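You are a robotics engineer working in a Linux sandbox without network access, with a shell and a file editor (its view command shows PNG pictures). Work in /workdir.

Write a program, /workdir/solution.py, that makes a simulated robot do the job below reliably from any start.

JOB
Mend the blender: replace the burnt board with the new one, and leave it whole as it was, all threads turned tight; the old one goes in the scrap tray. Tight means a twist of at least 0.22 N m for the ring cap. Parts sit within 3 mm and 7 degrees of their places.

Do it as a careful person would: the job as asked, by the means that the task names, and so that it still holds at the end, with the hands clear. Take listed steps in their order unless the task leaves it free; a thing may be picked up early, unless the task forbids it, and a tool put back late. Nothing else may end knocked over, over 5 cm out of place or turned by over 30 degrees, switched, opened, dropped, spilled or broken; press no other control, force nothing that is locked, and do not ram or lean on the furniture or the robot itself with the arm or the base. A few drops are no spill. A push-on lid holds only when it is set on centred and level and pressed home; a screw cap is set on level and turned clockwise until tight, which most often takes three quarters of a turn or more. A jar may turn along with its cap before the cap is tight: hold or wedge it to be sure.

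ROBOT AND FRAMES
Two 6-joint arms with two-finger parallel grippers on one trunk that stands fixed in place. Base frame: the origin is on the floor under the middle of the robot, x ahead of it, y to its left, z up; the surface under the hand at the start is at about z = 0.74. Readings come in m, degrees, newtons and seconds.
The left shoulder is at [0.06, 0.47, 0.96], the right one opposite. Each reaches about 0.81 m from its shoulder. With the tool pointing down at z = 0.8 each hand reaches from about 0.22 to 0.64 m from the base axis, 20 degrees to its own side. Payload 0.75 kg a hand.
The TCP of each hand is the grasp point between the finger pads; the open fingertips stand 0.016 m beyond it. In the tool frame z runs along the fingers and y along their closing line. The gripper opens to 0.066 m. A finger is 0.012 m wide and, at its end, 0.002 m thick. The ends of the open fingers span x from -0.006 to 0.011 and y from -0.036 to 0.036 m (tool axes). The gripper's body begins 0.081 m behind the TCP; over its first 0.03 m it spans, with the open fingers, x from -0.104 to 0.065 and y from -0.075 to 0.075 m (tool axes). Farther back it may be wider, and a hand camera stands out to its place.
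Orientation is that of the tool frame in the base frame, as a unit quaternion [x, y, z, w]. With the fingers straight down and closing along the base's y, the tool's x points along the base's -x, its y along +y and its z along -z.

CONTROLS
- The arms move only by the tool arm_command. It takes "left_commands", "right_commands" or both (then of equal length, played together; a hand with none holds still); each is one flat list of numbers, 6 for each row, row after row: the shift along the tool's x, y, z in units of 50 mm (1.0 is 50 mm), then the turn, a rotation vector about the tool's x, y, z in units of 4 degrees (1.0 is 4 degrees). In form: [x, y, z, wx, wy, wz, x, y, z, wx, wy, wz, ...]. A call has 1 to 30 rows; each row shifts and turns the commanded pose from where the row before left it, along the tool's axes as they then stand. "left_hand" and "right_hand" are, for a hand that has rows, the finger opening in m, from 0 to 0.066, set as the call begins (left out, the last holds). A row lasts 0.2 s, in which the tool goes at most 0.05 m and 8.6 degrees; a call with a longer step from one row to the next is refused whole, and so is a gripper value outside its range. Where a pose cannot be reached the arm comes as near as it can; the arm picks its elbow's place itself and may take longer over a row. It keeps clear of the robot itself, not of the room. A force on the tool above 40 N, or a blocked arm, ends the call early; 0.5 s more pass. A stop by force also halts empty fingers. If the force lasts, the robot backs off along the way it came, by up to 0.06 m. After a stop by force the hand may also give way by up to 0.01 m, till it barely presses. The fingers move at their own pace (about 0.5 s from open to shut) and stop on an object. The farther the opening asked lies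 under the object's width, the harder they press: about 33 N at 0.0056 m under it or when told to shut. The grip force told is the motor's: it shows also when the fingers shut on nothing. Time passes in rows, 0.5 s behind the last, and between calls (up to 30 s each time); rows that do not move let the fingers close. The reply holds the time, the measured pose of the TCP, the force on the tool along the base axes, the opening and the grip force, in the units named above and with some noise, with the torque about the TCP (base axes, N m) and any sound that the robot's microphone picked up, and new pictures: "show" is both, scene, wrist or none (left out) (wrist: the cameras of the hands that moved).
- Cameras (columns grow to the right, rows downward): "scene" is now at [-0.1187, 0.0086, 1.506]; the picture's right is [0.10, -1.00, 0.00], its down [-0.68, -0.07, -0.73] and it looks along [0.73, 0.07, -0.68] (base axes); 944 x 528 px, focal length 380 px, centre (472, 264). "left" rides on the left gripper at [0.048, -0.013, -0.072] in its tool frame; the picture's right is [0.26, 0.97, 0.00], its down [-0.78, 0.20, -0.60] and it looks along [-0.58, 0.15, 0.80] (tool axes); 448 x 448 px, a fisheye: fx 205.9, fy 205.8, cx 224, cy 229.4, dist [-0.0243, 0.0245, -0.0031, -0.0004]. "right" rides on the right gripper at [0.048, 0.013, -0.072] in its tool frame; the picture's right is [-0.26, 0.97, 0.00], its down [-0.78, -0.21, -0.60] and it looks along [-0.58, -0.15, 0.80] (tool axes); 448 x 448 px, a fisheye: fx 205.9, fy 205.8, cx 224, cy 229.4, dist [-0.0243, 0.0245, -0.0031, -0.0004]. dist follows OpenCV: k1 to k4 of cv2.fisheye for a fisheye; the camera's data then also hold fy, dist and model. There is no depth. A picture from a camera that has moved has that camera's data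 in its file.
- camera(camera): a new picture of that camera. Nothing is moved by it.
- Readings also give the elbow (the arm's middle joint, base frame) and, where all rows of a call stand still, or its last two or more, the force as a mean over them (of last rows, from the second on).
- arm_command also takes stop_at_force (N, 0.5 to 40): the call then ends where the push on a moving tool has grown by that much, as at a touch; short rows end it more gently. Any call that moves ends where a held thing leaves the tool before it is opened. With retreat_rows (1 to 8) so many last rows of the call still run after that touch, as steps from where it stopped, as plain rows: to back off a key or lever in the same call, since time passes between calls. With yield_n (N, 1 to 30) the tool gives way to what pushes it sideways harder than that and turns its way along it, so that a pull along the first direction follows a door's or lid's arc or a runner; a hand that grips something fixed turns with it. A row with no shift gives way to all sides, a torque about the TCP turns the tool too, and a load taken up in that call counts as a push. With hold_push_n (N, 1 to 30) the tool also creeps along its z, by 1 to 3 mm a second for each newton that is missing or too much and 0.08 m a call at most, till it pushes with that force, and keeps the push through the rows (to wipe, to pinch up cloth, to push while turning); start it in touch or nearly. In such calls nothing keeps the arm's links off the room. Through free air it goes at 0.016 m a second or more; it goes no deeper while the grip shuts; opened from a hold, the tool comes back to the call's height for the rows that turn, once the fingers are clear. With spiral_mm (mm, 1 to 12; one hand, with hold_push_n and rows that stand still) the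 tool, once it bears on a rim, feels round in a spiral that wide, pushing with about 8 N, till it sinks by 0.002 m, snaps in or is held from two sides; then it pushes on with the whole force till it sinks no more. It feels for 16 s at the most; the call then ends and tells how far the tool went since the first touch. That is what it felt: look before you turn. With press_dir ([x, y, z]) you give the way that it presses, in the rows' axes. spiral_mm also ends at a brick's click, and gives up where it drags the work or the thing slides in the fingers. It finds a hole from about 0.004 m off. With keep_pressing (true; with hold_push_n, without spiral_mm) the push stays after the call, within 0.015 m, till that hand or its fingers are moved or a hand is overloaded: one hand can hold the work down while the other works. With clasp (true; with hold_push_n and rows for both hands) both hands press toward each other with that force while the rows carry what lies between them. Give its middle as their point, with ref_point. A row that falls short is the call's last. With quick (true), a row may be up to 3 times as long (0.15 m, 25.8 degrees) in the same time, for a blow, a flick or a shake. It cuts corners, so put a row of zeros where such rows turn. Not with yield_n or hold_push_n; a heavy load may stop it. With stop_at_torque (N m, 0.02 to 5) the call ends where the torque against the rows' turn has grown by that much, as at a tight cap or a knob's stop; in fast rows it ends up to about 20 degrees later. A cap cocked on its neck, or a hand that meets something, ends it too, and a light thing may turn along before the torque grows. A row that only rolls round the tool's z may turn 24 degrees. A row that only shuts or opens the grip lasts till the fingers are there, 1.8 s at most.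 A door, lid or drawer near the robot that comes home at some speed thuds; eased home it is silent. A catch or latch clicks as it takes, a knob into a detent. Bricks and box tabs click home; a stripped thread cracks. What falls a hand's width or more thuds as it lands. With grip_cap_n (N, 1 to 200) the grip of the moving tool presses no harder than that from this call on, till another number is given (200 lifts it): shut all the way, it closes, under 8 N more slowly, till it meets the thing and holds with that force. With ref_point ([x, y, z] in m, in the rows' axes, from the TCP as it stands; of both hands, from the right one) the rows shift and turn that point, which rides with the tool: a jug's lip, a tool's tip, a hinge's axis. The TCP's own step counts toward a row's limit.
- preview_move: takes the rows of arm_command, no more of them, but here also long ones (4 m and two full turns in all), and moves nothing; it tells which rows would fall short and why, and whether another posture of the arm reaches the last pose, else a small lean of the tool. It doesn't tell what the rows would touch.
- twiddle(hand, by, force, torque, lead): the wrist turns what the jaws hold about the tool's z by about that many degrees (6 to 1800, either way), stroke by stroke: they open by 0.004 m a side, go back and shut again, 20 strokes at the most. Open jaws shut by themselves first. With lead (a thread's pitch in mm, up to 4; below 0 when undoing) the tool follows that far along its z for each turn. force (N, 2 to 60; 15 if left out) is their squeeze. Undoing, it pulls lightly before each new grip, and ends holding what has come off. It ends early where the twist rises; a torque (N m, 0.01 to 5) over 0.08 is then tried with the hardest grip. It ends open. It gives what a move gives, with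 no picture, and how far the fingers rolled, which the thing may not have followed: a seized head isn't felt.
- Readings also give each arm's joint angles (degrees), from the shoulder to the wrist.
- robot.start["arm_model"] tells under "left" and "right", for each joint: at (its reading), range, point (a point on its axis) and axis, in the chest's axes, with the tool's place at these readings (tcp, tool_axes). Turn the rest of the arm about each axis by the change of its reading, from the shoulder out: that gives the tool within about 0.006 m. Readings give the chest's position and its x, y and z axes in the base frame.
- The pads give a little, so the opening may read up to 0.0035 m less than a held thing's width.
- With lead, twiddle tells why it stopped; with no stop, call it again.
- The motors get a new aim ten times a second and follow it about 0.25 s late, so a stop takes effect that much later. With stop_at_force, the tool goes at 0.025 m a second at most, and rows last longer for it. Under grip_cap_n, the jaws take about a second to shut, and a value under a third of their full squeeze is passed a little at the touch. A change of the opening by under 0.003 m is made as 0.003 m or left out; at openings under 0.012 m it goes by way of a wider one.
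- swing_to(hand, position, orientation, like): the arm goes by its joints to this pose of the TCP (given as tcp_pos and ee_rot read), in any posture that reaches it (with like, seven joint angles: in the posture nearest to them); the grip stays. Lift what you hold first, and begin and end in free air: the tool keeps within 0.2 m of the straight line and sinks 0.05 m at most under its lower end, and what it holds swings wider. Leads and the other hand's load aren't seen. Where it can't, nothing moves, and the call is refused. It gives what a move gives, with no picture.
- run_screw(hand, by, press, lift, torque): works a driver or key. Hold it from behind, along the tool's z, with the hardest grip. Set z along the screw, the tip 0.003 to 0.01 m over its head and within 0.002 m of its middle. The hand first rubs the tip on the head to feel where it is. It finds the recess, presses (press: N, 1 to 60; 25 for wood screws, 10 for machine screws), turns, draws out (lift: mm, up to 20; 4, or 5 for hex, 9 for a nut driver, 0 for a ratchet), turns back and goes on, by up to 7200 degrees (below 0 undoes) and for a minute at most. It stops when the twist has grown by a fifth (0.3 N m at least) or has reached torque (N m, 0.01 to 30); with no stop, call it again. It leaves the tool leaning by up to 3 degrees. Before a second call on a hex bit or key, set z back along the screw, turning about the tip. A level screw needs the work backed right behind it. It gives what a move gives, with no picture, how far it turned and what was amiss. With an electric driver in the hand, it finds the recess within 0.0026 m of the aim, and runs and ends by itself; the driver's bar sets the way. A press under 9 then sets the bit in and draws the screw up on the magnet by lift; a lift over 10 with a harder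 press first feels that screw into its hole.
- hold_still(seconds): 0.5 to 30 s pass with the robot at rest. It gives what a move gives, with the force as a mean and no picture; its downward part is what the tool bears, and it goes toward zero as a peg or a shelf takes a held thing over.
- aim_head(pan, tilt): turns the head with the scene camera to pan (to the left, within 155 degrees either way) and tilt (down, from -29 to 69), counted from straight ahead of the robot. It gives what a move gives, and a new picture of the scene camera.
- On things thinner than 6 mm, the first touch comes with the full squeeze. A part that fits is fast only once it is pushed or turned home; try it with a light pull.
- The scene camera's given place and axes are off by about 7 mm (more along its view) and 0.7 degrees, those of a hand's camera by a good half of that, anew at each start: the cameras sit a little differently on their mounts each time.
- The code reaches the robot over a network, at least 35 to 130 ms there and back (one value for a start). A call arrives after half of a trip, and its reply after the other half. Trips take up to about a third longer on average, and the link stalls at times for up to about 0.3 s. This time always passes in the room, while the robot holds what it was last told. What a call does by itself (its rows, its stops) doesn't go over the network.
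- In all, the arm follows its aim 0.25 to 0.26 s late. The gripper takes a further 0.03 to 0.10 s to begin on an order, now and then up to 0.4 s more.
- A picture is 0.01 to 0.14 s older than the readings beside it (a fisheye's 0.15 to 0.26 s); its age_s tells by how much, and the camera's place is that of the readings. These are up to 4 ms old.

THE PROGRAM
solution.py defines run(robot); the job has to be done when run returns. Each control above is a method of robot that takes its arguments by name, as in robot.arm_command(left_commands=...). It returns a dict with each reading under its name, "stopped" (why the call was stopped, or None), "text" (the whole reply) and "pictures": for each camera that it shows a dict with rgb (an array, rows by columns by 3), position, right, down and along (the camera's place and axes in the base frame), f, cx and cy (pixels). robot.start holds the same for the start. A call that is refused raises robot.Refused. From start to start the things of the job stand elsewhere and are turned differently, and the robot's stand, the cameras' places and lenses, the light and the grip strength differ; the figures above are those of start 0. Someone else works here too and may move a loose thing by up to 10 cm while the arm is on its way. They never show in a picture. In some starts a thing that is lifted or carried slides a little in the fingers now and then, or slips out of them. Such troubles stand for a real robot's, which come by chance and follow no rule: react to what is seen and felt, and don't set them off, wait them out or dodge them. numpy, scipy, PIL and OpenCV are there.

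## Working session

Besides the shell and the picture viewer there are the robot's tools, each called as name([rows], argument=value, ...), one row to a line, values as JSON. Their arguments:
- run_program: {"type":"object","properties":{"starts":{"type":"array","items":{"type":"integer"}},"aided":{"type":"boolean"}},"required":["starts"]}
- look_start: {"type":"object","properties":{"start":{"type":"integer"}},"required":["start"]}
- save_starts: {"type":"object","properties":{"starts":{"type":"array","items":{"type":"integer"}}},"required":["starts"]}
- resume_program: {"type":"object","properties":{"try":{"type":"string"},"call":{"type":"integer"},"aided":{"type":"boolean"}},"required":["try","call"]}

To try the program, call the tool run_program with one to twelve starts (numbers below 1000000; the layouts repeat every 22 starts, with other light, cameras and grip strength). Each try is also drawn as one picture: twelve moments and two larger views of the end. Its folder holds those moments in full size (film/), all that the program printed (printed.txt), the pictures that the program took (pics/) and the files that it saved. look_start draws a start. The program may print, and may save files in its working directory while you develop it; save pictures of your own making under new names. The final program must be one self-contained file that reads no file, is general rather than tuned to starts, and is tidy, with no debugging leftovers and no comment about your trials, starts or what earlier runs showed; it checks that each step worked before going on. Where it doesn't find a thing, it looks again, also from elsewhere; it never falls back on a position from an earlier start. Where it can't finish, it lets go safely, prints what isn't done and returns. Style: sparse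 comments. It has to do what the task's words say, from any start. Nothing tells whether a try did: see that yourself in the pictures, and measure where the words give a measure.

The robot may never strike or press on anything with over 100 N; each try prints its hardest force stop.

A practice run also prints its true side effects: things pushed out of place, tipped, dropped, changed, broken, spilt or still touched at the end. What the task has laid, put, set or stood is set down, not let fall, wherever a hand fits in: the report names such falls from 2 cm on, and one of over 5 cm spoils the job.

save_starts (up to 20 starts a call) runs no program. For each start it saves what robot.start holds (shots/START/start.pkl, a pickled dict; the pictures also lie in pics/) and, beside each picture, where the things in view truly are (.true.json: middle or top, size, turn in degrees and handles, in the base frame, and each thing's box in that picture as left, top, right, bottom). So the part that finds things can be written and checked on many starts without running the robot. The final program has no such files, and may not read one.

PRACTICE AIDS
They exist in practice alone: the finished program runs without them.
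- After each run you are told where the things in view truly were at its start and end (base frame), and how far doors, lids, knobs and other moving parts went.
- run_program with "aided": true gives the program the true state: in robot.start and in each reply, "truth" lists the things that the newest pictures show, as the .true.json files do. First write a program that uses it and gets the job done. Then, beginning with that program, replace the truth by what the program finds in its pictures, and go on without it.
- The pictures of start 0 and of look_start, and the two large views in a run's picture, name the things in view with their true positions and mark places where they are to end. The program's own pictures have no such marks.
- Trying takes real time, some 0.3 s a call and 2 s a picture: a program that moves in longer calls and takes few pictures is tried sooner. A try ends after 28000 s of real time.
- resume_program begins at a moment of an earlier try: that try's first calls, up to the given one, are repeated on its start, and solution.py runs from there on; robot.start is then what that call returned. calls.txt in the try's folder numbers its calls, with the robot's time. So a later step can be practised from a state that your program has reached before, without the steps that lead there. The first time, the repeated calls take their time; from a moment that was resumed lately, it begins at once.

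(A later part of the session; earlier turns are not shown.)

```bash
cd /workdir && wc -l src/* && cat solution.py
```

```text
   80 src/10_geom.py
  316 src/20_arm.py
  168 src/30_sight.py
  115 src/35_things.py
   87 src/40_calib.py
  251 src/50_bench.py
  577 src/60_job.py
 1594 total
import sys; sys.path.insert(0,'/workdir/dev')
from core import *
def tip(self,part,yaws,point,width):
    left=self.left
    for lean,yaw,roll in product((38,46,30,22),yaws,(0,180)):
        grasp=point,part.R.T@leaning(yaw+180,lean,roll)
        if self.fits(left,[hand(part.p,part.R,grasp),raised(hand(part.p,part.R,grasp),.045)],OPEN,self.obstacles(part)):
            tipped=about(heading(yaw-90),90)@part.R
            for spot,turned in product(self.spots(self.nest.p+[0,.4,0],.075,part)[:20],range(0,360,30)):
                R=about(EZ,turned)@tipped;p=at_height(spot,TABLE-(part.solid@R[2]).min());pose=hand(p,R,grasp)
                if self.fits(left,[pose,raised(pose,.045)],OPEN,self.obstacles(part)):
                    log('tip',lean,yaw,roll,turned)
                    self.take(left,part,grasp,width);self.lift(part,EZ*.05);self.put(part,p,R);return
    raise Trouble('no plan')
def views(job,part):
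    top=part.p;part.p=part.p-part.R[:,2]*(part.rest-TABLE)/2+EZ*.01
    for pose in job.vantages(job.left,part): job.travel(job.left,pose);job.left.grip(OPEN);job.left.look();log(say(part))
    part.p=top
def extra(job,robot):
    Job.glance=lambda *a,**k:None;Thing.measure_held=lambda *a:None
    for part,w in((job.knob,.038),(job.ring,.052),(job.shell,.053)):
        try:
            job.find(part,job.left);h=part.rest-TABLE;d=.004+(h>.05)*.009
            tip(job,part,range(0,360,30),-EZ*d,w);views(job,part)
            tip(job,part,[bearing(-part.R[:,2])],-EZ*(h-d),w+.002*(h>.05));views(job,part)
        except Trouble as e: print(part.name,e);log(traceback.format_exc());job.recover()
    job.retire(job.left);job.look_around(job.left);checkpoint(job,robot,'flipped')
def run(robot): develop(robot,until='fit_shell',extra=extra)
```

```bash
cd /workdir && cat src/10_geom.py src/20_arm.py
```

```text
"""Mends the blender: opens it, swaps the burnt board for the new one and closes it again.

Poses are pairs (position, axes) in the base frame, in metres; angles are degrees unless they are joint angles.
"""
from contextlib import suppress
from itertools import combinations, dropwhile, product, takewhile

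import cv2
import numpy as np
from scipy.optimize import least_squares, lsq_linear
from scipy.spatial import ConvexHull, KDTree
from scipy.spatial.transform import Rotation

EX, EY, EZ = np.eye(3)
FLAT = np.array([1.0, 1.0, 0.0])
DOWN = np.diag([-1.0, 1.0, -1.0])
TABLE = 0.74


class Trouble(Exception):
    """A step could not be done."""


def turn(vector):
    return Rotation.from_rotvec(vector).as_matrix()


def about(axis, degrees):
    return turn(np.asarray(axis) * np.radians(degrees))


def rotvec(R):
    return Rotation.from_matrix(R).as_rotvec()


def norm(v):
    return np.linalg.norm(v, axis=-1)


def unit(v):
    return v / (norm(v)[..., None] + 1e-12)


def bearing(v):
    return np.degrees(np.arctan2(v[1], v[0]))


def heading(degrees):
    return about(EZ, degrees)[:, 0]


def wrap(degrees, period=360):
    return (degrees + period / 2) % period - period / 2


def at_height(p, z):
    return np.array([p[0], p[1], z])


def leaning(azimuth, lean, roll=0):
    """Tool axes with the fingers leaning from straight down toward the azimuth."""
    return about(EZ, azimuth) @ about(EY, -lean) @ DOWN @ about(EZ, roll)


def between(start, end, step, angle):
    """Poses on the straight way from one pose to another."""
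    spin = rotvec(end[1] @ start[1].T)
    n = int(np.ceil(max(norm(end[0] - start[0]) / step, np.degrees(norm(spin)) / angle, 1)))
    return [(start[0] + (end[0] - start[0]) * t, turn(spin * t) @ start[1]) for t in np.arange(1, n + 1) / n]


def lattice(*axes):
    return np.array(list(product(*axes)), float)


def outside(planes, points):
    """How far the points lie outside a convex solid, at the least."""
    return (points @ planes[:, :3].T + planes[:, 3]).max(1)


# Arm kinematics: joint places in the upright zero posture, from the shoulder.
SHOULDER = {"left": np.array([0.06, 0.47, 0.96]), "right": np.array([0.06, -0.47, 0.96])}
HANDED = {"left": -1.0, "right": 1.0}
ELBOW, FOREARM, HAND = np.array([0.0596, 0, 0.3]), 0.3, 0.1997
LINKS = np.array([[0, 0, 0], ELBOW, [0, 0, 0], [0, 0, FOREARM], [0, 0, 0], [0, 0, HAND]])
LIMITS = np.radians([[-172, -101, 14, -172, -102, -172], [172, 69, 175, 172, 123, 172]])
EASY = np.radians([0, 0, 90, 0, 60, 0])

# Hand geometry in tool axes; a finger has its pad at y = 0.
FINGER = np.vstack([lattice((-0.002, 0.009), (0, 0.002), [0.0165]), lattice((-0.016, 0.018), (0, 0.02), [-0.025]),
                    lattice((-0.028, 0.023), (0, 0.044), (-0.045, -0.081))])
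SOLIDS = [np.vstack([lattice((-0.032, 0.032), (-0.075, 0.075), (-0.081, -0.125)), lattice([0.045], [0], (-0.081, -0.125))]),
          lattice((-0.108, -0.03), (-0.028, 0.028), (-0.081, -0.15)), lattice((0.03, 0.066), (-0.03, 0.03), (-0.062, -0.1)),
          lattice((-0.04, 0.04), (-0.04, 0.04), (-0.125, -0.23))]
FINGER_PLANES, *SOLID_PLANES = [ConvexHull(corners).equations for corners in [FINGER] + SOLIDS]
PAD, OPEN = np.array([0.0036, 0, 0.0115]), 0.066


def fingers(width):
    return [(FINGER + EY * width / 2) * [1, side, 1] for side in (1, -1)]


def chain(side, q):
    """Tool position, tool axes, joint places and joint axes at the joint angles q."""
    p, R, places, axes = SHOULDER[side], np.eye(3), [], []
    for i, (angle, link) in enumerate(zip(q, LINKS)):
        c, s = np.cos(angle), np.sin(angle)
        places.append(p)
        if i in (0, 3, 5):
            s *= HANDED[side]
            axes.append(R[:, 2] * HANDED[side])
            R = R @ [[c, -s, 0], [s, c, 0], [0, 0, 1]]
        else:
            axes.append(R[:, 1])
            R = R @ [[c, 0, s], [0, 1, 0], [-s, 0, c]]
        p = p + R @ link
    return p, R, np.array(places), np.array(axes)


def lag(side, q):
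    """Reading minus command while a joint moves in its positive and in its negative sense; it grows with the links' levers."""
    p, _, places, _ = chain(side, q)
    upper, fore, tool = np.diff(np.vstack([places[[0, 2, 4]], p]), axis=0) @ unit((places[4] - places[0]) * FLAT)
    return np.radians([[-0.11, 1.35 * upper + 0.4 * tool, -0.04, -0.05, 0.9 * tool - 0.16, -0.1],
                       [0.14, 0.55 + 5.35 * upper + 3.5 * fore + tool, 0.65 + 0.4 * tool, 0.05, 0.3 + 0.65 * tool, 0.1]])


def inverse(side, p, R):
    """The two sets of joint angles for a tool pose; none if it is out of reach."""
    wrist = p - HAND * R[:, 2] - SHOULDER[side]
    upper, skew = norm(ELBOW), np.arctan2(ELBOW[0], ELBOW[2])
    cosine = (wrist @ wrist - upper**2 - FOREARM**2) / (2 * upper * FOREARM)
    if abs(cosine) > 1:
        return np.zeros((0, 6))
    bend, pan = np.arccos(cosine), np.arctan2(wrist[1], wrist[0])
    rise = np.arctan2(norm(wrist[:2]), wrist[2]) - skew
    rise -= np.arctan2(FOREARM * np.sin(bend), upper + FOREARM * np.cos(bend))
    M = (turn(EZ * pan) @ turn(EY * (rise + bend + skew))).T @ R
    a, b, c = np.arctan2(M[1, 2], M[0, 2]), np.arccos(np.clip(M[2, 2], -1, 1)), np.arctan2(M[2, 1], -M[2, 0])
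    s = HANDED[side]
    return np.array([[s * pan, rise, bend + skew, s * a, b, s * c],
                     [s * pan, rise, bend + skew, s * a + np.pi, -b, s * c + np.pi]])


class Arm:
    """One arm, moved in calibrated coordinates with its joint friction made up for."""

    def __init__(self, robot, readings, side):
        self.robot, self.readings, self.side = robot, readings, side
        self.offset, self.shift = np.zeros(6), np.zeros(3)
        self.command, self.clearing, self.heard = self.joints(), None, ""
        p, R = self.pose()
        lens = readings["pictures"][side]
        self.eye = (lens["position"] - p) @ R, R.T @ np.array([lens["right"], lens["down"], lens["along"]]).T

    def read(self, name):
        return self.readings[f"{self.side}_{name}"]

    def joints(self):
        q = np.radians(np.delete(self.read("joint angles"), 2))
        p, _, places, axes = chain(self.side, q)
        J = np.cross(axes, p - places)
        return q + J @ np.linalg.solve(J.T @ J + 0.03 * np.eye(3), self.read("tcp_pos") - p)

    def pose(self, q=None):
        p, R, _, _ = chain(self.side, (self.joints() if q is None else q) + self.offset)
        return p + self.shift, R

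    def outward(self, p):
        return bearing(p - self.shift - SHOULDER[self.side])

    def solve(self, p, R, near=EASY):
        options = wrap(inverse(self.side, p - self.shift, R) - self.offset, 2 * np.pi)
        options = options[((options > LIMITS[0]) & (options < LIMITS[1])).all(1)]
        return options[abs(options - near).sum(1).argmin()] if len(options) else None

    def reaches(self, *poses):
        """Whether the poses are in reach with room to spare at every joint, the wrist well bent and always one way."""
        q = [self.solve(*pose) for pose in poses]
        if any(angles is None for angles in q):
            return False
        spare, wrist = np.minimum(q - LIMITS[0], LIMITS[1] - q), np.array(q)[:, 4]
        return (spare > np.radians([5, 3, 12, 8, 5, 8])).all() and (wrist * np.sign(wrist[0]) > 0.22).all()

    def ease(self, *poses):
        """The least bend of the elbow in these poses, counted up to an ample one."""
        return min(50, *[np.degrees(self.solve(*pose)[2]) for pose in poses])

    def clearance(self, q, obstacles, width, load=None):
        """Least distance of hand, load and forearm from the obstacles (points with radii), and of the hand from the table."""
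        p, R, places, _ = chain(self.side, q + self.offset)
        local = (obstacles[:, :3] - p - self.shift) @ R
        gaps = [outside(FINGER_PLANES, np.c_[local[:, 0], abs(local[:, 1]) - width / 2, local[:, 2]])]
        gaps += [outside(planes, local) for planes in SOLID_PLANES + ([] if load is None else [load.equations])]
        along, seen = unit(places[4] - places[2]), obstacles[:, :3] - self.shift - places[2]
        gaps.append(norm(seen - np.clip(seen @ along, 0, FOREARM)[:, None] * along) - 0.04)
        above = p[2] + self.shift[2] + (np.vstack(SOLIDS) @ R[2]).min() - TABLE - 0.008
        return np.min(gaps - obstacles[:, 3], initial=above)

    def bulk(self):
        """Points with radii that cover the hand and forearm."""
        p, R, places, _ = chain(self.side, self.joints() + self.offset)
        corners = [(a + b) / 2 for solid in SOLIDS + fingers(self.read("grip_width")) for a, b in product(solid, solid)]
        shell, forearm = np.unique(np.round(corners, 2), axis=0) @ R.T + p, np.linspace(*places[[4, 2]], 7)
        return np.vstack([np.c_[points + self.shift, np.full(len(points), r)] for points, r in ((shell, 0.008), (forearm, 0.045))])

    def rows(self, a, b):
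        """The rows from one joint command to another, each with the command at its end."""
        (p, R), (p1, R1) = chain(self.side, a)[:2], chain(self.side, b)[:2]
        row = np.r_[R.T @ (p1 - p) / 0.05, np.degrees(rotvec(R.T @ R1)) / 4]
        if norm(row[:3]) < 0.8 and norm(row[3:]) < 2.1 and abs(b - a).max() < 0.15:
            return [(row, b)]
        return self.rows(a, (a + b) / 2) + self.rows((a + b) / 2, b)

    def send(self, commands, still=2, **options):
        """Plays joint commands as rows of tool motion."""
        stops = [self.command, *commands]
        stops += stops[-1:] * still
        rows = [row for a, b in zip(stops, stops[1:]) for row in self.rows(a, b)]
        for i in range(0, len(rows), 30):
            part, ends = zip(*rows[i:i + 30])
            reply = self.robot.arm_command(**{f"{self.side}_commands": np.ravel(part).tolist()}, **options)
            self.readings.update(reply)
            self.heard += "".join(line for line in reply["text"].splitlines() if line.startswith("heard"))
            self.command = self.joints() if reply["stopped"] else ends[-1]
            if reply["stopped"]:
                raise Trouble(f"{self.side} arm: {reply['stopped']}")

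    def plan(self, poses):
        path = [self.joints()]
        for p, R in poses:
            q = self.solve(p, R, path[-1])
            if q is None or abs(q - path[-1]).max() > 1.5:
                raise Trouble(f"the {self.side} arm cannot reach {p.round(3)}")
            path.append(q)
        return path[1:]

    def track(self, path):
        """Follows joint angles, leading each joint by its friction."""
        at, command, commands, sense = self.joints(), self.command, [], np.zeros(6)
        for q in path:
            moving, lags = np.sign(q - at) * (abs(q - at) > 6e-4), lag(self.side, q)
            lead = np.where(moving > 0, *lags)
            if (moving * (moving - sense)).any():
                commands.append(np.where(moving != 0, at - 0.85 * lead - 0.15 * lags.mean(0), command))
            at, sense = np.where(moving != 0, q, at), np.where(moving != 0, moving, sense)
            command = np.where(moving != 0, q - lead, command)
            commands.append(command)
        self.send(commands)

    def line(self, p, R, step=0.02):
        """Goes straight to a pose; returns by how much the tool stays off it."""
        self.track(self.plan(between(self.pose(), (p, R), step, 5)))
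        return self.pose()[0] - p

    def error(self, p, R, point=PAD):
        at, axes = self.pose()
        return at + axes @ point - p - R @ point

    def bears(self):
        """Whether more pushes the tool up than the joints' friction could feign, which is more at short reach."""
        return self.read("wrist_force")[2] > max(8, 3.8 / norm((self.pose()[0] - SHOULDER[self.side]) * FLAT))

    def twist(self):
        return -self.pose()[1][:, 2] @ self.read("wrist_torque")

    def eased(self, p, R, point):
        """Shoulder and elbow overshoot when they reverse; a pose close to the given one that spares them this, if there is one."""
        q = self.joints()
        goal, (_, _, places, axes) = self.solve(p, R, q), chain(self.side, q + self.offset)
        J = np.hstack([np.cross(axes, p - self.shift + R @ point - places) / 0.0006, axes / 0.02]).T
        for spared in ([1, 2], [1]) if goal is not None and abs(goal - q).max() < 0.1 else ():
            sense = np.isin(range(6), spared) * (self.command - self.slack(q))
            step = lsq_linear(J, J @ (goal - q), (np.where(sense > 0, 0, -1), np.where(sense < 0, 0, 1)), "bvls")
            if step.cost < 0.5:
                return self.pose(q + step.x)
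        return p, R

    def steer(self, p, R, point, gain=0.3):
        """Goes to a pose and returns the error at a point of the tool; what the joints miss by is made up for next time."""
        aim = self.eased(p, R, point)
        self.line(*aim)
        error, q = self.error(p, R, point), self.joints()
        if not self.bears():
            self.command = self.command + gain * (q - self.solve(*aim, q)) * (2 if norm(error) > 0.006 else 1)
        return error

    def settle(self, p, R, within=0.001, point=PAD):
        for _ in range(4):
            error = norm(self.steer(p, R, point) * [1, 1, 0.6])
            if error < within:
                break
        if error > 0.006:
            raise Trouble(f"the {self.side} hand does not get to {p.round(3)}")

    def lower(self, p, R, to=0.0, point=PAD, step=0.003, guided=0.0):
        """Comes down in short steps to a height above a pose, or until the tool bears on something; returns its height."""
        level = height = self.error(p, R, point)[2]
        for _ in range(int((height - to) / step) + 4):
            level = max(min(level, height) - step, to)
            before, height = height, level + self.steer(p + EZ * level, R, point, 0.3 * (level > guided))[2]
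            if height < to + 0.001 or height - level > 0.007 or (self.bears() and before - height < 0.6 * step):
                break
        return height

    def slack(self, q):
        """The command under which no joint creeps."""
        return q - lag(self.side, q).mean(0)

    def relax(self, **options):
        self.send([self.slack(self.joints())], **options)

    def swing(self, q):
        """Goes to the joint angles by the robot's own planning, after which the command is known exactly."""
        p, R = chain(self.side, q)[:2]
        like = np.insert(np.degrees(q), 2, 0).tolist()
        self.readings.update(self.robot.swing_to(
            hand=self.side, position=p.tolist(), orientation=Rotation.from_matrix(R).as_quat().tolist(), like=like))
        self.command = q

    def resync(self):
        """The robot's commanded pose drifts as rows turn and shift it; this sets it anew where the arm is."""
        with suppress(self.robot.Refused):
            self.swing(self.slack(self.joints()))

    def ascent(self, q):
        """Postures that take the hand straight up as far as it goes, and from there back over the shoulder."""
        while True:
            yield q
            p, R = self.pose(q)
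            wrist = p - self.shift - HAND * R[:, 2] - SHOULDER[self.side]
            spare = np.sqrt(max(0.603**2 - (wrist[2] + 0.03)**2, 0)) - norm(wrist[:2])
            higher = self.solve(p + EZ * 0.03 + unit(wrist * FLAT) * min(spare, 0), R, q)
            if higher is None or abs(higher - q).max() > 0.6 or p[2] > 1.05:
                break
            q = higher
        yield from np.linspace(q, np.r_[q[0], np.radians([-20, 95]), q[3:]], 9)[1:]

    def route(self, goal, obstacles, load):
        """Joint angles that lead to the goal clear of the obstacles, as low as may be."""
        start, width = self.joints(), self.read("grip_width")
        tips = np.vstack(fingers(width) + ([] if load is None else [load.points]))

        def room(q):
            p, R = self.pose(q)
            return min(self.clearance(q, obstacles, width, load), p[2] + (tips @ R[2]).min() - TABLE)

        def clear(q):
            return room(q) >= min(0.025, *[gap - 0.003 + 0.15 * norm(self.pose(q)[0] - p) for gap, p in ends])

        def crossing(a, b):
            """The wrist passes its stretched posture by the pitch joint alone."""
            near = min(a, b, key=lambda q: abs(q[4]))
            return [a] + [np.r_[near[:4], 0.2 * np.sign(q[4]), near[5]] for q in (a, b) if a[4] * b[4] < 0] + [b]

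        ends = [(room(q), self.pose(q)[0]) for q in (start, goal)]
        up, down = [list(takewhile(lambda q: room(q) > min(gap - 0.004, 0.008), self.ascent(q)))
                    for q, (gap, _) in zip((start, goal), ends)]
        for i, j in sorted(product(range(len(up)), range(len(down))), key=lambda pair: sum(pair) + 0.1 * max(pair)):
            stops = crossing(up[i], down[j])
            steps = np.vstack([np.linspace(a, b, int(abs(b - a).max() / 0.04) + 2) for a, b in zip(stops, stops[1:])])
            if all(clear(q) for k in range(8) for q in steps[k::8]):
                return up[1:i] + stops + down[:j][::-1]
        raise Trouble(f"the {self.side} arm finds no way to {ends[1][1].round(3)}")

    def travel(self, p, R, obstacles, load=None):
        goal = self.solve(p, R)
        if goal is None:
            raise Trouble(f"the {self.side} arm cannot reach {p.round(3)}")
        self.clearing = None
        self.send([self.slack(q) for q in self.route(goal, obstacles, load)])
        if abs(self.joints() - goal).max() > 0.2:
            self.swing(self.slack(goal))
        self.resync()
        self.clearing = p, R

    def rise(self, z):
        """Goes straight up to a height, or as far as the arm reaches."""
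        p, R = self.pose()
        self.track(self.plan(takewhile(self.reaches, between((p, R), (at_height(p, max(z, p[2])), R), 0.007, 5))))

    def withdraw(self):
        """Goes up, and then back to the last pose in free air."""
        if self.clearing:
            self.rise(self.clearing[0][2])
            self.line(*self.clearing, 0.01)

    def grip(self, width):
        self.send([], still=3, **{f"{self.side}_hand": float(width)})
        return self.read("grip_width")

    def look(self):
        self.relax(show="wrist")
        return Shot(self.readings["pictures"][self.side], self)
```

```bash
cd /workdir && cat src/30_sight.py src/35_things.py src/40_calib.py
```

```text
class Shot:
    """A picture; one from a hand camera follows that arm's calibration."""

    def __init__(self, picture, arm=None):
        self.lens, self.arm = picture, arm
        self.image = picture["rgb"].astype(np.float32)
        self.mask = np.ones(self.image.shape[:2], np.uint8)
        if arm:
            self.q, self.width = arm.joints(), arm.read("grip_width")
            self.cover_hand()

    def cover_hand(self):
        v, u = np.indices(self.mask.shape)
        self.mask = np.uint8((np.hypot(u - self.lens["cx"], v - self.lens["cy"]) < 220) & (v < 400))
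        for corners in fingers(self.width):
            corners = np.maximum(corners, [-1, -1, -0.06])
            points = np.vstack([np.linspace(a, b, 6) for a, b in combinations(corners, 2)])
            uv = self.pixels((points - self.arm.eye[0]) @ self.arm.eye[1])
            cv2.fillConvexPoly(self.mask, cv2.convexHull(np.int32(uv.round())), 0)
        self.mask = cv2.erode(self.mask, np.ones((5, 5)))

    def camera(self):
        if not self.arm:
            return np.array(self.lens["position"]), np.array([self.lens[k] for k in ("right", "down", "along")]).T
        p, R = self.arm.pose(self.q)
        return p + R @ self.arm.eye[0], R @ self.arm.eye[1]

    def bend(self, angle):
        return angle * np.polyval(np.r_[self.lens["dist"][::-1], 1], angle**2) if self.arm else np.tan(angle)

    def pixels(self, local):
        off = np.hypot(local[..., 0], local[..., 1]) + 1e-12
        scale = self.lens["f"] * self.bend(np.minimum(np.arctan2(off, local[..., 2]), 1.5)) / off
        return local[..., :2] * scale[..., None] + [self.lens["cx"], self.lens["cy"]]

    def rays(self, uv):
        flat, angles = (uv - [self.lens["cx"], self.lens["cy"]]) / self.lens["f"], np.linspace(0, 1.4, 500)
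        angle = np.interp(norm(flat), self.bend(angles), angles)
        return np.c_[unit(flat) * np.sin(angle)[:, None], np.cos(angle)]

    def project(self, points):
        c, C = self.camera()
        return self.pixels((points - c) @ C)

    def sample(self, uv, image=None):
        return cv2.remap(self.image if image is None else image, np.float32(uv), None, cv2.INTER_LINEAR)

    def shows(self, uv):
        return self.sample(uv.reshape(len(uv), -1, 2), self.mask).reshape(uv.shape[:-1]) > 0


# Colour weights. An outline's rows hold a point, its tangent and the colour that rises toward the tangent's left.
LIGHT, PALE = np.array([0.33, 0.34, 0.33]), np.array([0.5, -1, 0.5])
BLUE, RED, GOLD = np.array([-0.5, -0.5, 1]), np.array([1, -0.5, -0.5]), np.array([1, -0.4, -0.6])
GREEN, MIRRORED = np.array([-0.3, 0.8, -0.6]), np.array([1, 1, -1, -1, -1, 1, 1, 1, 1])


def edge(a, b, colour, count):
    a, b = np.array(a, float), np.array(b, float)
    points = a + (b - a) * ((np.arange(count) + 0.5) / count)[:, None]
    return np.hstack([points, np.tile(np.r_[unit(b - a), colour], (count, 1))])


def oblong(x, y, z, colour, spacing, centre=(0, 0), corner=0.002):
    sides = []
    for s in (1, -1):
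        for a, b in (([x / 2, corner - y / 2], [x / 2, y / 2 - corner]), ([x / 2 - corner, y / 2], [corner - x / 2, y / 2])):
            a, b = np.r_[np.multiply(a, s) + centre, z], np.r_[np.multiply(b, s) + centre, z]
            sides.append(edge(a, b, colour, max(1, round(norm(b - a) / spacing))))
    return np.vstack(sides)


def circle(radius, z, colour, count):
    a = np.linspace(0, 2 * np.pi, count, endpoint=False)
    return np.c_[radius * np.cos(a), radius * np.sin(a), z + 0 * a, -np.sin(a), np.cos(a), 0 * a, np.tile(colour, (count, 1))]


def silhouette(centre, size, colour, eye):
    """The edges that bound a box as seen from a point above it."""
    corners = centre + lattice(*[(-s / 2, s / 2) for s in size])
    corners = corners[ConvexHull((corners - eye)[:, :2] / (eye - corners)[:, 2:]).vertices]
    return np.vstack([edge(a, b, colour, int(norm(b - a) / 0.003)) for a, b in zip(corners, np.roll(corners, -1, 0))])


def placed(outline, p, R):
    return np.hstack([outline[:, :3] @ R.T + p, outline[:, 3:6] @ R.T, outline[:, 6:]])


def trace(project, outline):
    """Where an outline lies in a picture, and the normals there."""
    uv = project(outline[:, :3])
    tangent = unit(project(outline[:, :3] + 1e-4 * outline[:, 3:6]) - uv)
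    return uv, tangent[:, ::-1] * [1, -1]


def nearest_edges(shot, uv, normal, colour, reach):
    """The picture's edges of the right colour sense near the given points, and their strengths."""
    steps = np.arange(-reach - 1.5, reach + 1.6, 0.5)
    line = uv[:, None] + steps[:, None] * normal[:, None]
    profile = sum(shot.sample(line + k * normal[:, None, ::-1] * [1, -1]) for k in (-1, 0, 1)) / 3
    profile = np.einsum("ijk,ik->ij", profile, colour)
    slope, steps = profile[:, 3:] - profile[:, :-3], steps[:-3] + 0.75
    before, middle, after = slope[:, :-2], slope[:, 1:-1], slope[:, 2:]
    worth = ((middle > before) & (middle >= after)) * middle.clip(0)**0.5 * np.exp(-(steps[1:-1] / reach)**2)
    best = np.arange(len(uv)), worth.argmax(1)
    a, b, c = before[best], middle[best], after[best]
    offset = steps[1:-1][best[1]] + 0.25 * (a - c) / np.minimum(a - 2 * b + c, -1e-6)
    return uv + offset.clip(-reach - 1, reach + 1)[:, None] * normal, b * (worth.max(1) > 0)


def search(outline, shots, centre, span, yaws=(0,), step=0.002, count=1):
    """The best places for an upright outline within the span around a point: (score, position, axes)."""
    n, pad = np.int32(np.broadcast_to(span, 2) / step), int(norm(outline[:, :2]).max() / step) + 2
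    grid = np.stack(np.meshgrid(*[np.arange(-k - pad, k + pad + 1) * step for k in n], [0], indexing="ij"), -1)[:, :, 0]
    kinds, kind = np.unique(outline[:, [2, 6, 7, 8]].round(4), axis=0, return_inverse=True)
    fields = []
    for height, *colour in kinds:
        total, views = 0, 0.5
        for shot in shots:
            uv = shot.project(grid + centre + EZ * height)
            flat = cv2.GaussianBlur(shot.sample(uv, cv2.blur(shot.image @ np.float32(colour), (2, 2))), (0, 0), 1)
            slope, shown = np.dstack(np.gradient(flat)), shot.shows(uv)[..., None]
            total, views = total + shown * slope / (norm(slope)[..., None] + 3), views + shown
        fields.append(np.float32(total / views))
    scores = np.zeros((len(yaws), *(2 * n + 1)), np.float32)
    for score, yaw in zip(scores, yaws):
        for row, k in zip(placed(outline, 0, about(EZ, yaw)), kind.ravel()):
            i, j = np.int32((row[:2] / step).round()) + pad
            part = fields[k][i:i + score.shape[0], j:j + score.shape[1]]
            score += part[..., 1] * np.float32(row[3]) - part[..., 0] * np.float32(row[4])
    best, found = scores.max(0) / len(outline), []
    for _ in range(count):
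        i, j = np.unravel_index(best.argmax(), best.shape)
        found.append((best[i, j], grid[i + pad, j + pad] + centre, about(EZ, yaws[scores[:, i, j].argmax()])))
        best[max(i - pad, 0):i + pad, max(j - pad, 0):j + pad] = -1
    return found


def refine(outline, shots, p, R, spread, reaches=(8, 5, 3, 2, 2)):
    """Fits an outline's pose, loose by the spread (m and degrees, its own axes); also tells how much of it was seen."""
    spread, x = np.r_[spread[:3], np.radians(spread[3:]), 0.3] + 1e-6, np.zeros(7)
    eyes = [(shot.camera()[0] - p) @ R for shot in shots]
    faces = [outline(eye) if callable(outline) else outline if eye[2] > 0 else outline * MIRRORED for eye in eyes]

    def pose(x):
        return p + R @ x[:3], R @ turn(x[3:6])

    def misfit(x):
        at, axes = pose(x)
        gaps = [((shot.project(points @ axes.T + at) - uv) * normal).sum(1) for shot, points, uv, normal in seen]
        return np.concatenate(gaps) + x[6]

    for reach in reaches:
        seen, shown = [], 0
        for shot, face in zip(shots, faces):
            uv, normal = trace(shot.project, placed(face, *pose(x)))
            found, strength = nearest_edges(shot, uv, normal, face[:, 6:], reach)
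            good = shot.shows(uv) & (strength > 4)
            seen.append((shot, face[good, :3], found[good], normal[good]))
            shown += shot.shows(uv).sum()
        for _ in range(3):
            gaps = misfit(x)
            J = np.array([misfit(x + d) - gaps for d in np.diag(spread * 1e-3)]) * 1e3
            weight = 1 / (1 + (gaps / (0.3 * reach))**2)
            x = x - spread * np.linalg.solve((J * weight) @ J.T + np.eye(7), (J * weight) @ gaps + x / spread)
    return (abs(misfit(x)) < 1).sum() / max(shown, 0.6 * len(faces[0])), *pose(x)


# Outlines of the things. Boards have x toward the contacts and z out of the bare back; the others count from their top.
CONTACTS = np.vstack([oblong(0.008, 0.003, 0.0008, GOLD, 0.003, (0.0212, y), 0.001) for y in 0.0044 * np.arange(-2.5, 3)])
CONTACT_ROW = oblong(0.008, 0.025, 0.0008, GOLD, 0.0016, (0.0212, 0), 0.001)
NEW_EDGES, BURNT_EDGES = [oblong(0.052, 0.03, 0.0008, colour, 0.004) for colour in (GREEN, -LIGHT)]
BLOCK_EDGES = oblong(0.044, 0.07, 0, LIGHT + PALE, 0.005, corner=0.004)
BLOCK = np.vstack([BLOCK_EDGES, oblong(0.002, 0.0306, 0, -LIGHT, 0.002, corner=0.0007)])
TRAY = oblong(0.128, 0.169, 0, RED, 0.008, corner=0.005)
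NEST = np.vstack([oblong(0.067, 0.075, 0, BLUE, 0.006, corner=0.004), oblong(0.067, 0.107, -0.0195, PALE + LIGHT / 2, 0.006)])
KNOB = np.vstack([circle(0.01545, 0, -LIGHT, 32), circle(0.018, 0, PALE + LIGHT / 2, 24)])
RING = np.vstack([circle(0.0257, 0, PALE + LIGHT / 3, 48), circle(0.0046, 0, -LIGHT, 8)])
SHELL = np.vstack([circle(0.02505, 0, PALE + LIGHT / 3, 40), circle(0.0221, 0, -LIGHT, 32)])
BODY_RIM = circle(0.0284, -0.007, PALE + LIGHT / 2, 40)
FITTINGS = [([-0.006, 0, 0.0056], (0.0065, 0.0348, 0.0113), -LIGHT), ([0.0105, 0, 0.0056], (0.008, 0.0175, 0.0113), GOLD)]
BODY = np.vstack([BODY_RIM] + [oblong(x, y, z / 2, colour, 0.003, centre[:2], 0.001) for centre, (x, y, z), colour in FITTINGS])
SEAM = circle(0.0285, 0.1005, -LIGHT, 60)[20:41]
# Heights of the tops of the things where they belong.
BLOCK_TOP, TRAY_TOP, NEST_TOP, BODY_TOP, SHELL_TOP, RING_TOP, KNOB_TOP = 0.757, 0.775, 0.7655, 0.873, 0.941, 0.953, 0.967
WHOLE = np.vstack([NEST, placed(KNOB, EZ * (KNOB_TOP - NEST_TOP), np.eye(3)),
                   placed(RING[:48:2], EZ * (RING_TOP - NEST_TOP), np.eye(3))])
UPRIGHT, OVERTURNED = np.array([-EZ, EY, EX]).T, np.diag([1.0, -1.0, -1.0])


def open_body(eye):
    return np.vstack([BODY_RIM] + [silhouette(*fitting, eye) for fitting in FITTINGS])


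def box(x, y, z):
    return lattice(*[np.linspace(a, b, int((b - a) / 0.009) + 2) for a, b in ((-x / 2, x / 2), (-y / 2, y / 2), z)])


def drum(radius, z):
    return np.vstack([circle(radius, h, LIGHT, 14)[:, :3] for h in np.linspace(*z, int((z[1] - z[0]) / 0.012) + 2)])


def hand(p, R, grasp):
    """The tool pose for a thing's pose and a grasp: the pads' middle and the tool's axes, in the thing's axes."""
    return p + R @ (grasp[0] - grasp[1] @ PAD), R @ grasp[1]


class Thing:
    """A thing's outlines from near and far, its bulk, its height when it lies on the table, and where it is."""

    def __init__(self, name, outline, solid, rest, period=0, rough=None):
        self.name, self.outline, self.solid, self.rest, self.period = name, outline, solid, rest, period
        self.rough = outline if rough is None else rough
        self.yaws = np.arange(-period / 2, period / 2, 6) if period else [0]
        self.p, self.R, self.seated = None, np.eye(3), False
        self.arm, self.grasp, self.width = None, None, 0

    def gripped(self):
        return self.arm.read("grip_width") > self.width - 0.004

    def points(self):
        return np.c_[self.solid @ self.R.T + self.p, np.full(len(self.solid), 0.003)]

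    def fit(self, shots, starts, spread, least=0.45, **options):
        """Takes the pose that fits the pictures best; tells whether it fits well enough."""
        spread = np.multiply(spread, [1, 1, 1, 1, 1, self.period > 0])
        support, p, R = max((refine(self.outline, shots, *start, spread, **options) for start in starts), key=lambda fit: fit[0])
        if support > least:
            self.p, self.R = p, R
        return support > least

    def measure(self, shots):
        _, p, R = search(self.rough, shots, self.p, 0.02, self.yaws, 0.001)[0]
        return self.fit(shots, [(p, R if self.period else self.R)], [0.003, 0.003, 0.004, 0.5, 0.5, 5])

    def measure_held(self, shot):
        starts = [(self.p + self.R @ [x, 0, z], self.R) for x, z in ((0, 0), (0.004, 0), (-0.004, 0), (0, -0.004))]
        return self.fit([shot], starts, [0.003, 0.001, 0.002, 0.3, 0.7, 0], reaches=(5, 3, 2, 2))

    def follow(self):
        """Takes the pose from the hand that holds it."""
        p, R = self.arm.pose()
        self.R = R @ self.grasp[1].T
        self.p = p + R @ PAD - self.R @ self.grasp[0]

    def attach(self, arm):
        p, R = arm.pose()
        self.arm, self.grasp = arm, ((p + R @ PAD - self.p) @ self.R, self.R.T @ R)

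    def centre(self):
        """The fingers have pushed it to their middle."""
        closing = self.grasp[1][:, 1]
        self.grasp = self.grasp[0] - closing * (closing @ self.grasp[0]), self.grasp[1]

    def in_tool(self, points):
        return (points - self.grasp[0]) @ self.grasp[1] + PAD


class Board(Thing):
    """A circuit board, which may lie on either face and turn in the fingers."""

    def __init__(self, name, edges):
        super().__init__(name, np.vstack([edges, CONTACTS]), box(0.052, 0.03, (-0.009, 0.001)), TABLE + 0.005, 360,
                         np.vstack([edges, CONTACT_ROW]))

    def measure(self, shots):
        places = [search(self.rough, shots, at_height(self.p, TABLE + z), 0.02, self.yaws, 0.001)[0] for z in (0.001, 0.007, 0.014)]
        starts = [(p, R @ about(EZ, yaw) @ about(EY, pitch)) for (_, p, R), yaw, pitch in product(places, (0, 180), (0, 11, -11))]
        if not self.fit(shots, starts, [0.003, 0.003, 0.004, 8, 8, 5]):
            return False
        face = lattice(np.linspace(-0.022, 0.012, 18), np.linspace(-0.011, 0.011, 12), [0]).reshape(18, 12, 3) @ self.R.T + self.p
        if abs(np.diff(np.log([shot.sample(shot.project(face)) @ LIGHT + 5 for shot in shots]))).mean() > 0.07:
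            self.R = self.R @ OVERTURNED
        return True

    def measure_held(self, shot):
        turned = [turn(self.R @ self.grasp[1][:, 1] * np.radians(angle)) for angle in (0, 10, -10)]
        pads = self.p + self.R @ self.grasp[0]
        starts = [(pads + T @ (self.p - pads), T @ self.R) for T in turned]
        free = np.where(abs(self.grasp[1][:, 1]) > 0.7, 0.0008, 0.012)
        return self.fit([shot], starts, [*free, 15, 20, 4], reaches=(5, 3, 2, 2, 1.5, 1.5))


def finger_outline(width):
    """The edges of the fingertips that a hand camera sees, in tool axes."""
    a, b, dark = np.array([0.0086, width / 2, 0.0163]), np.array([-0.0013, width / 2, 0.0163]), [0.5, -1, 0]
    inner, outer, c = np.array([-0.345, 0.093, -1]), np.array([0.203, 0.436, -1]), a + EY * 0.0016
    one = np.vstack([edge(a - EX * 0.0012, b + EX * 0.0012, dark, 6), edge(b + inner * 0.002, b + inner * 0.03, dark, 9),
                     edge(c + outer * 0.022, c + outer * 0.002, dark, 9)])
    return np.vstack([one, one * [1, -1, 1, -1, 1, -1, 1, 1, 1]])


def find_fingers(arm, shots):
    """Shifts the hand camera to where the fingers appear as they do in the pictures."""
    shifts = lattice(*[np.arange(-0.014, 0.0141, step) for step in (0.001, 0.001, 0.002)])
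    score = np.zeros(len(shifts))
    for shot in shots[:8]:
        outline = finger_outline(shot.width)
        _, normal = trace(lambda P: shot.pixels((P - arm.eye[0]) @ arm.eye[1]), outline)
        uv = shot.pixels((outline[:, :3] - arm.eye[0] - shifts[:, None]) @ arm.eye[1])
        dark = cv2.GaussianBlur(shot.image @ np.float32(outline[0, 6:]), (0, 0), 1.2)
        score += np.tanh((shot.sample(uv + 2 * normal, dark) - shot.sample(uv - 2 * normal, dark)) / 20).mean(1)
    arm.eye = arm.eye[0] + shifts[score.argmax()], arm.eye[1]
    for shot in shots:
        shot.cover_hand()


def matched_rays(shots):
    """Features seen in two pictures: the pictures' numbers and the rays in camera axes."""
    sift, found, pairs, rays = cv2.SIFT_create(contrastThreshold=0.012, nOctaveLayers=4), [], [], []
    for shot in shots:
        keys, marks = sift.detectAndCompute(cv2.cvtColor(shot.lens["rgb"], cv2.COLOR_RGB2GRAY), shot.mask)
        found.append((np.array([key.pt for key in keys]) - 0.25, np.sqrt(marks / marks.sum(1, keepdims=True))))
    for i, j in combinations(range(len(shots)), 2):
        alike = found[i][1] @ found[j][1].T
        other, (second, best) = alike.argmax(1), np.partition(alike, -2, axis=1)[:, -2:].T
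        good = (alike.argmax(0)[other] == np.arange(len(other))) & (1 - best < 0.6 * (1 - second))
        good &= norm(found[i][0] - found[j][0][other]) > 6
        if good.sum() >= 6:
            pairs += [(i, j)] * good.sum()
            rays.append(np.stack([shots[i].rays(found[i][0][good]), shots[j].rays(found[j][0][other[good]])], 1))
    if len(pairs) < 200:
        raise Trouble("the hand camera sees too little to calibrate the arm")
    return np.array(pairs), np.vstack(rays)


def calibrate(arm, shots):
    """Fits joint offsets and camera mount so that the pictures agree; returns points seen in them."""
    find_fingers(arm, shots)
    pairs, rays = matched_rays(shots)
    outlines = [finger_outline(shot.width) for shot in shots]
    eye, spread = arm.eye, np.r_[0.012, 0.012, 0.07, 0.07, 0.07, [0.003] * 3, [0.008] * 3, 0.3, 0.01]

    def crossings():
        """By how many pixels matched rays miss each other, where they meet, and whether that is well defined."""
        c, C = map(np.array, zip(*[shot.camera() for shot in shots]))
        c, w = c[pairs], np.einsum("nkij,nkj->nki", C[pairs], rays)
        across, normal = np.cross((c[:, 1] - c[:, 0])[:, None], w), np.cross(w[:, 0], w[:, 1])
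        depth = (across[:, ::-1] * normal[:, None]).sum(2) / norm(normal)[:, None]**2
        return ((across[:, 0] * w[:, 1]).sum(1) / norm(norm(across)) * shots[0].lens["f"],
                (c + w * depth[..., None]).mean(1), (norm(normal) > 0.25) & (depth.min(1) > 0.05) & (depth.max(1) < 0.6))

    def in_hand(points):
        return shots[0].pixels((points - arm.eye[0]) @ arm.eye[1])

    def misfit(x):
        arm.offset[1:], arm.eye, arm.shift[2] = x[:5], (eye[0] + x[5:8], turn(x[8:11]) @ eye[1]), x[12]
        gaps, cloud, _ = crossings()
        return np.r_[gaps, (cloud[on_table, 2] - TABLE) / 0.003, ((in_hand(points) - seen) * normals).sum(1) + x[11],
                     0.5 * x / spread]

    x, on_table = np.r_[arm.offset[1:], np.zeros(7), arm.shift[2]], []
    for scale, band in ((6, 0), (2, 0.025), (1, 0.008), (0.6, 0.005), (0.5, 0)):
        rows = []
        for shot, outline in zip(shots, outlines):
            uv, normal = trace(in_hand, outline)
            uv, strength = nearest_edges(shot, uv, normal, outline[:, 6:], min(scale + 1.5, 4))
            rows.append(np.hstack([outline[:, :3], uv, normal])[strength > 8])
        points, seen, normals = np.hsplit(np.vstack(rows), [3, 5])
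        x = least_squares(misfit, x, loss="cauchy", f_scale=scale, x_scale=spread, max_nfev=25).x
        agree = abs(misfit(x)[:len(pairs)]) < 3 * scale
        pairs, rays = pairs[agree], rays[agree]
        _, cloud, sure = crossings()
        on_table = np.flatnonzero(sure & (abs(cloud[:, 2] - TABLE) < band))
        on_table = on_table[np.unique((cloud[on_table, :2] / 0.025).round(), axis=0, return_index=True)[1]]
    if len(pairs) < 250:
        raise Trouble(f"the {arm.side} arm could not be calibrated")
    return cloud[sure]
```

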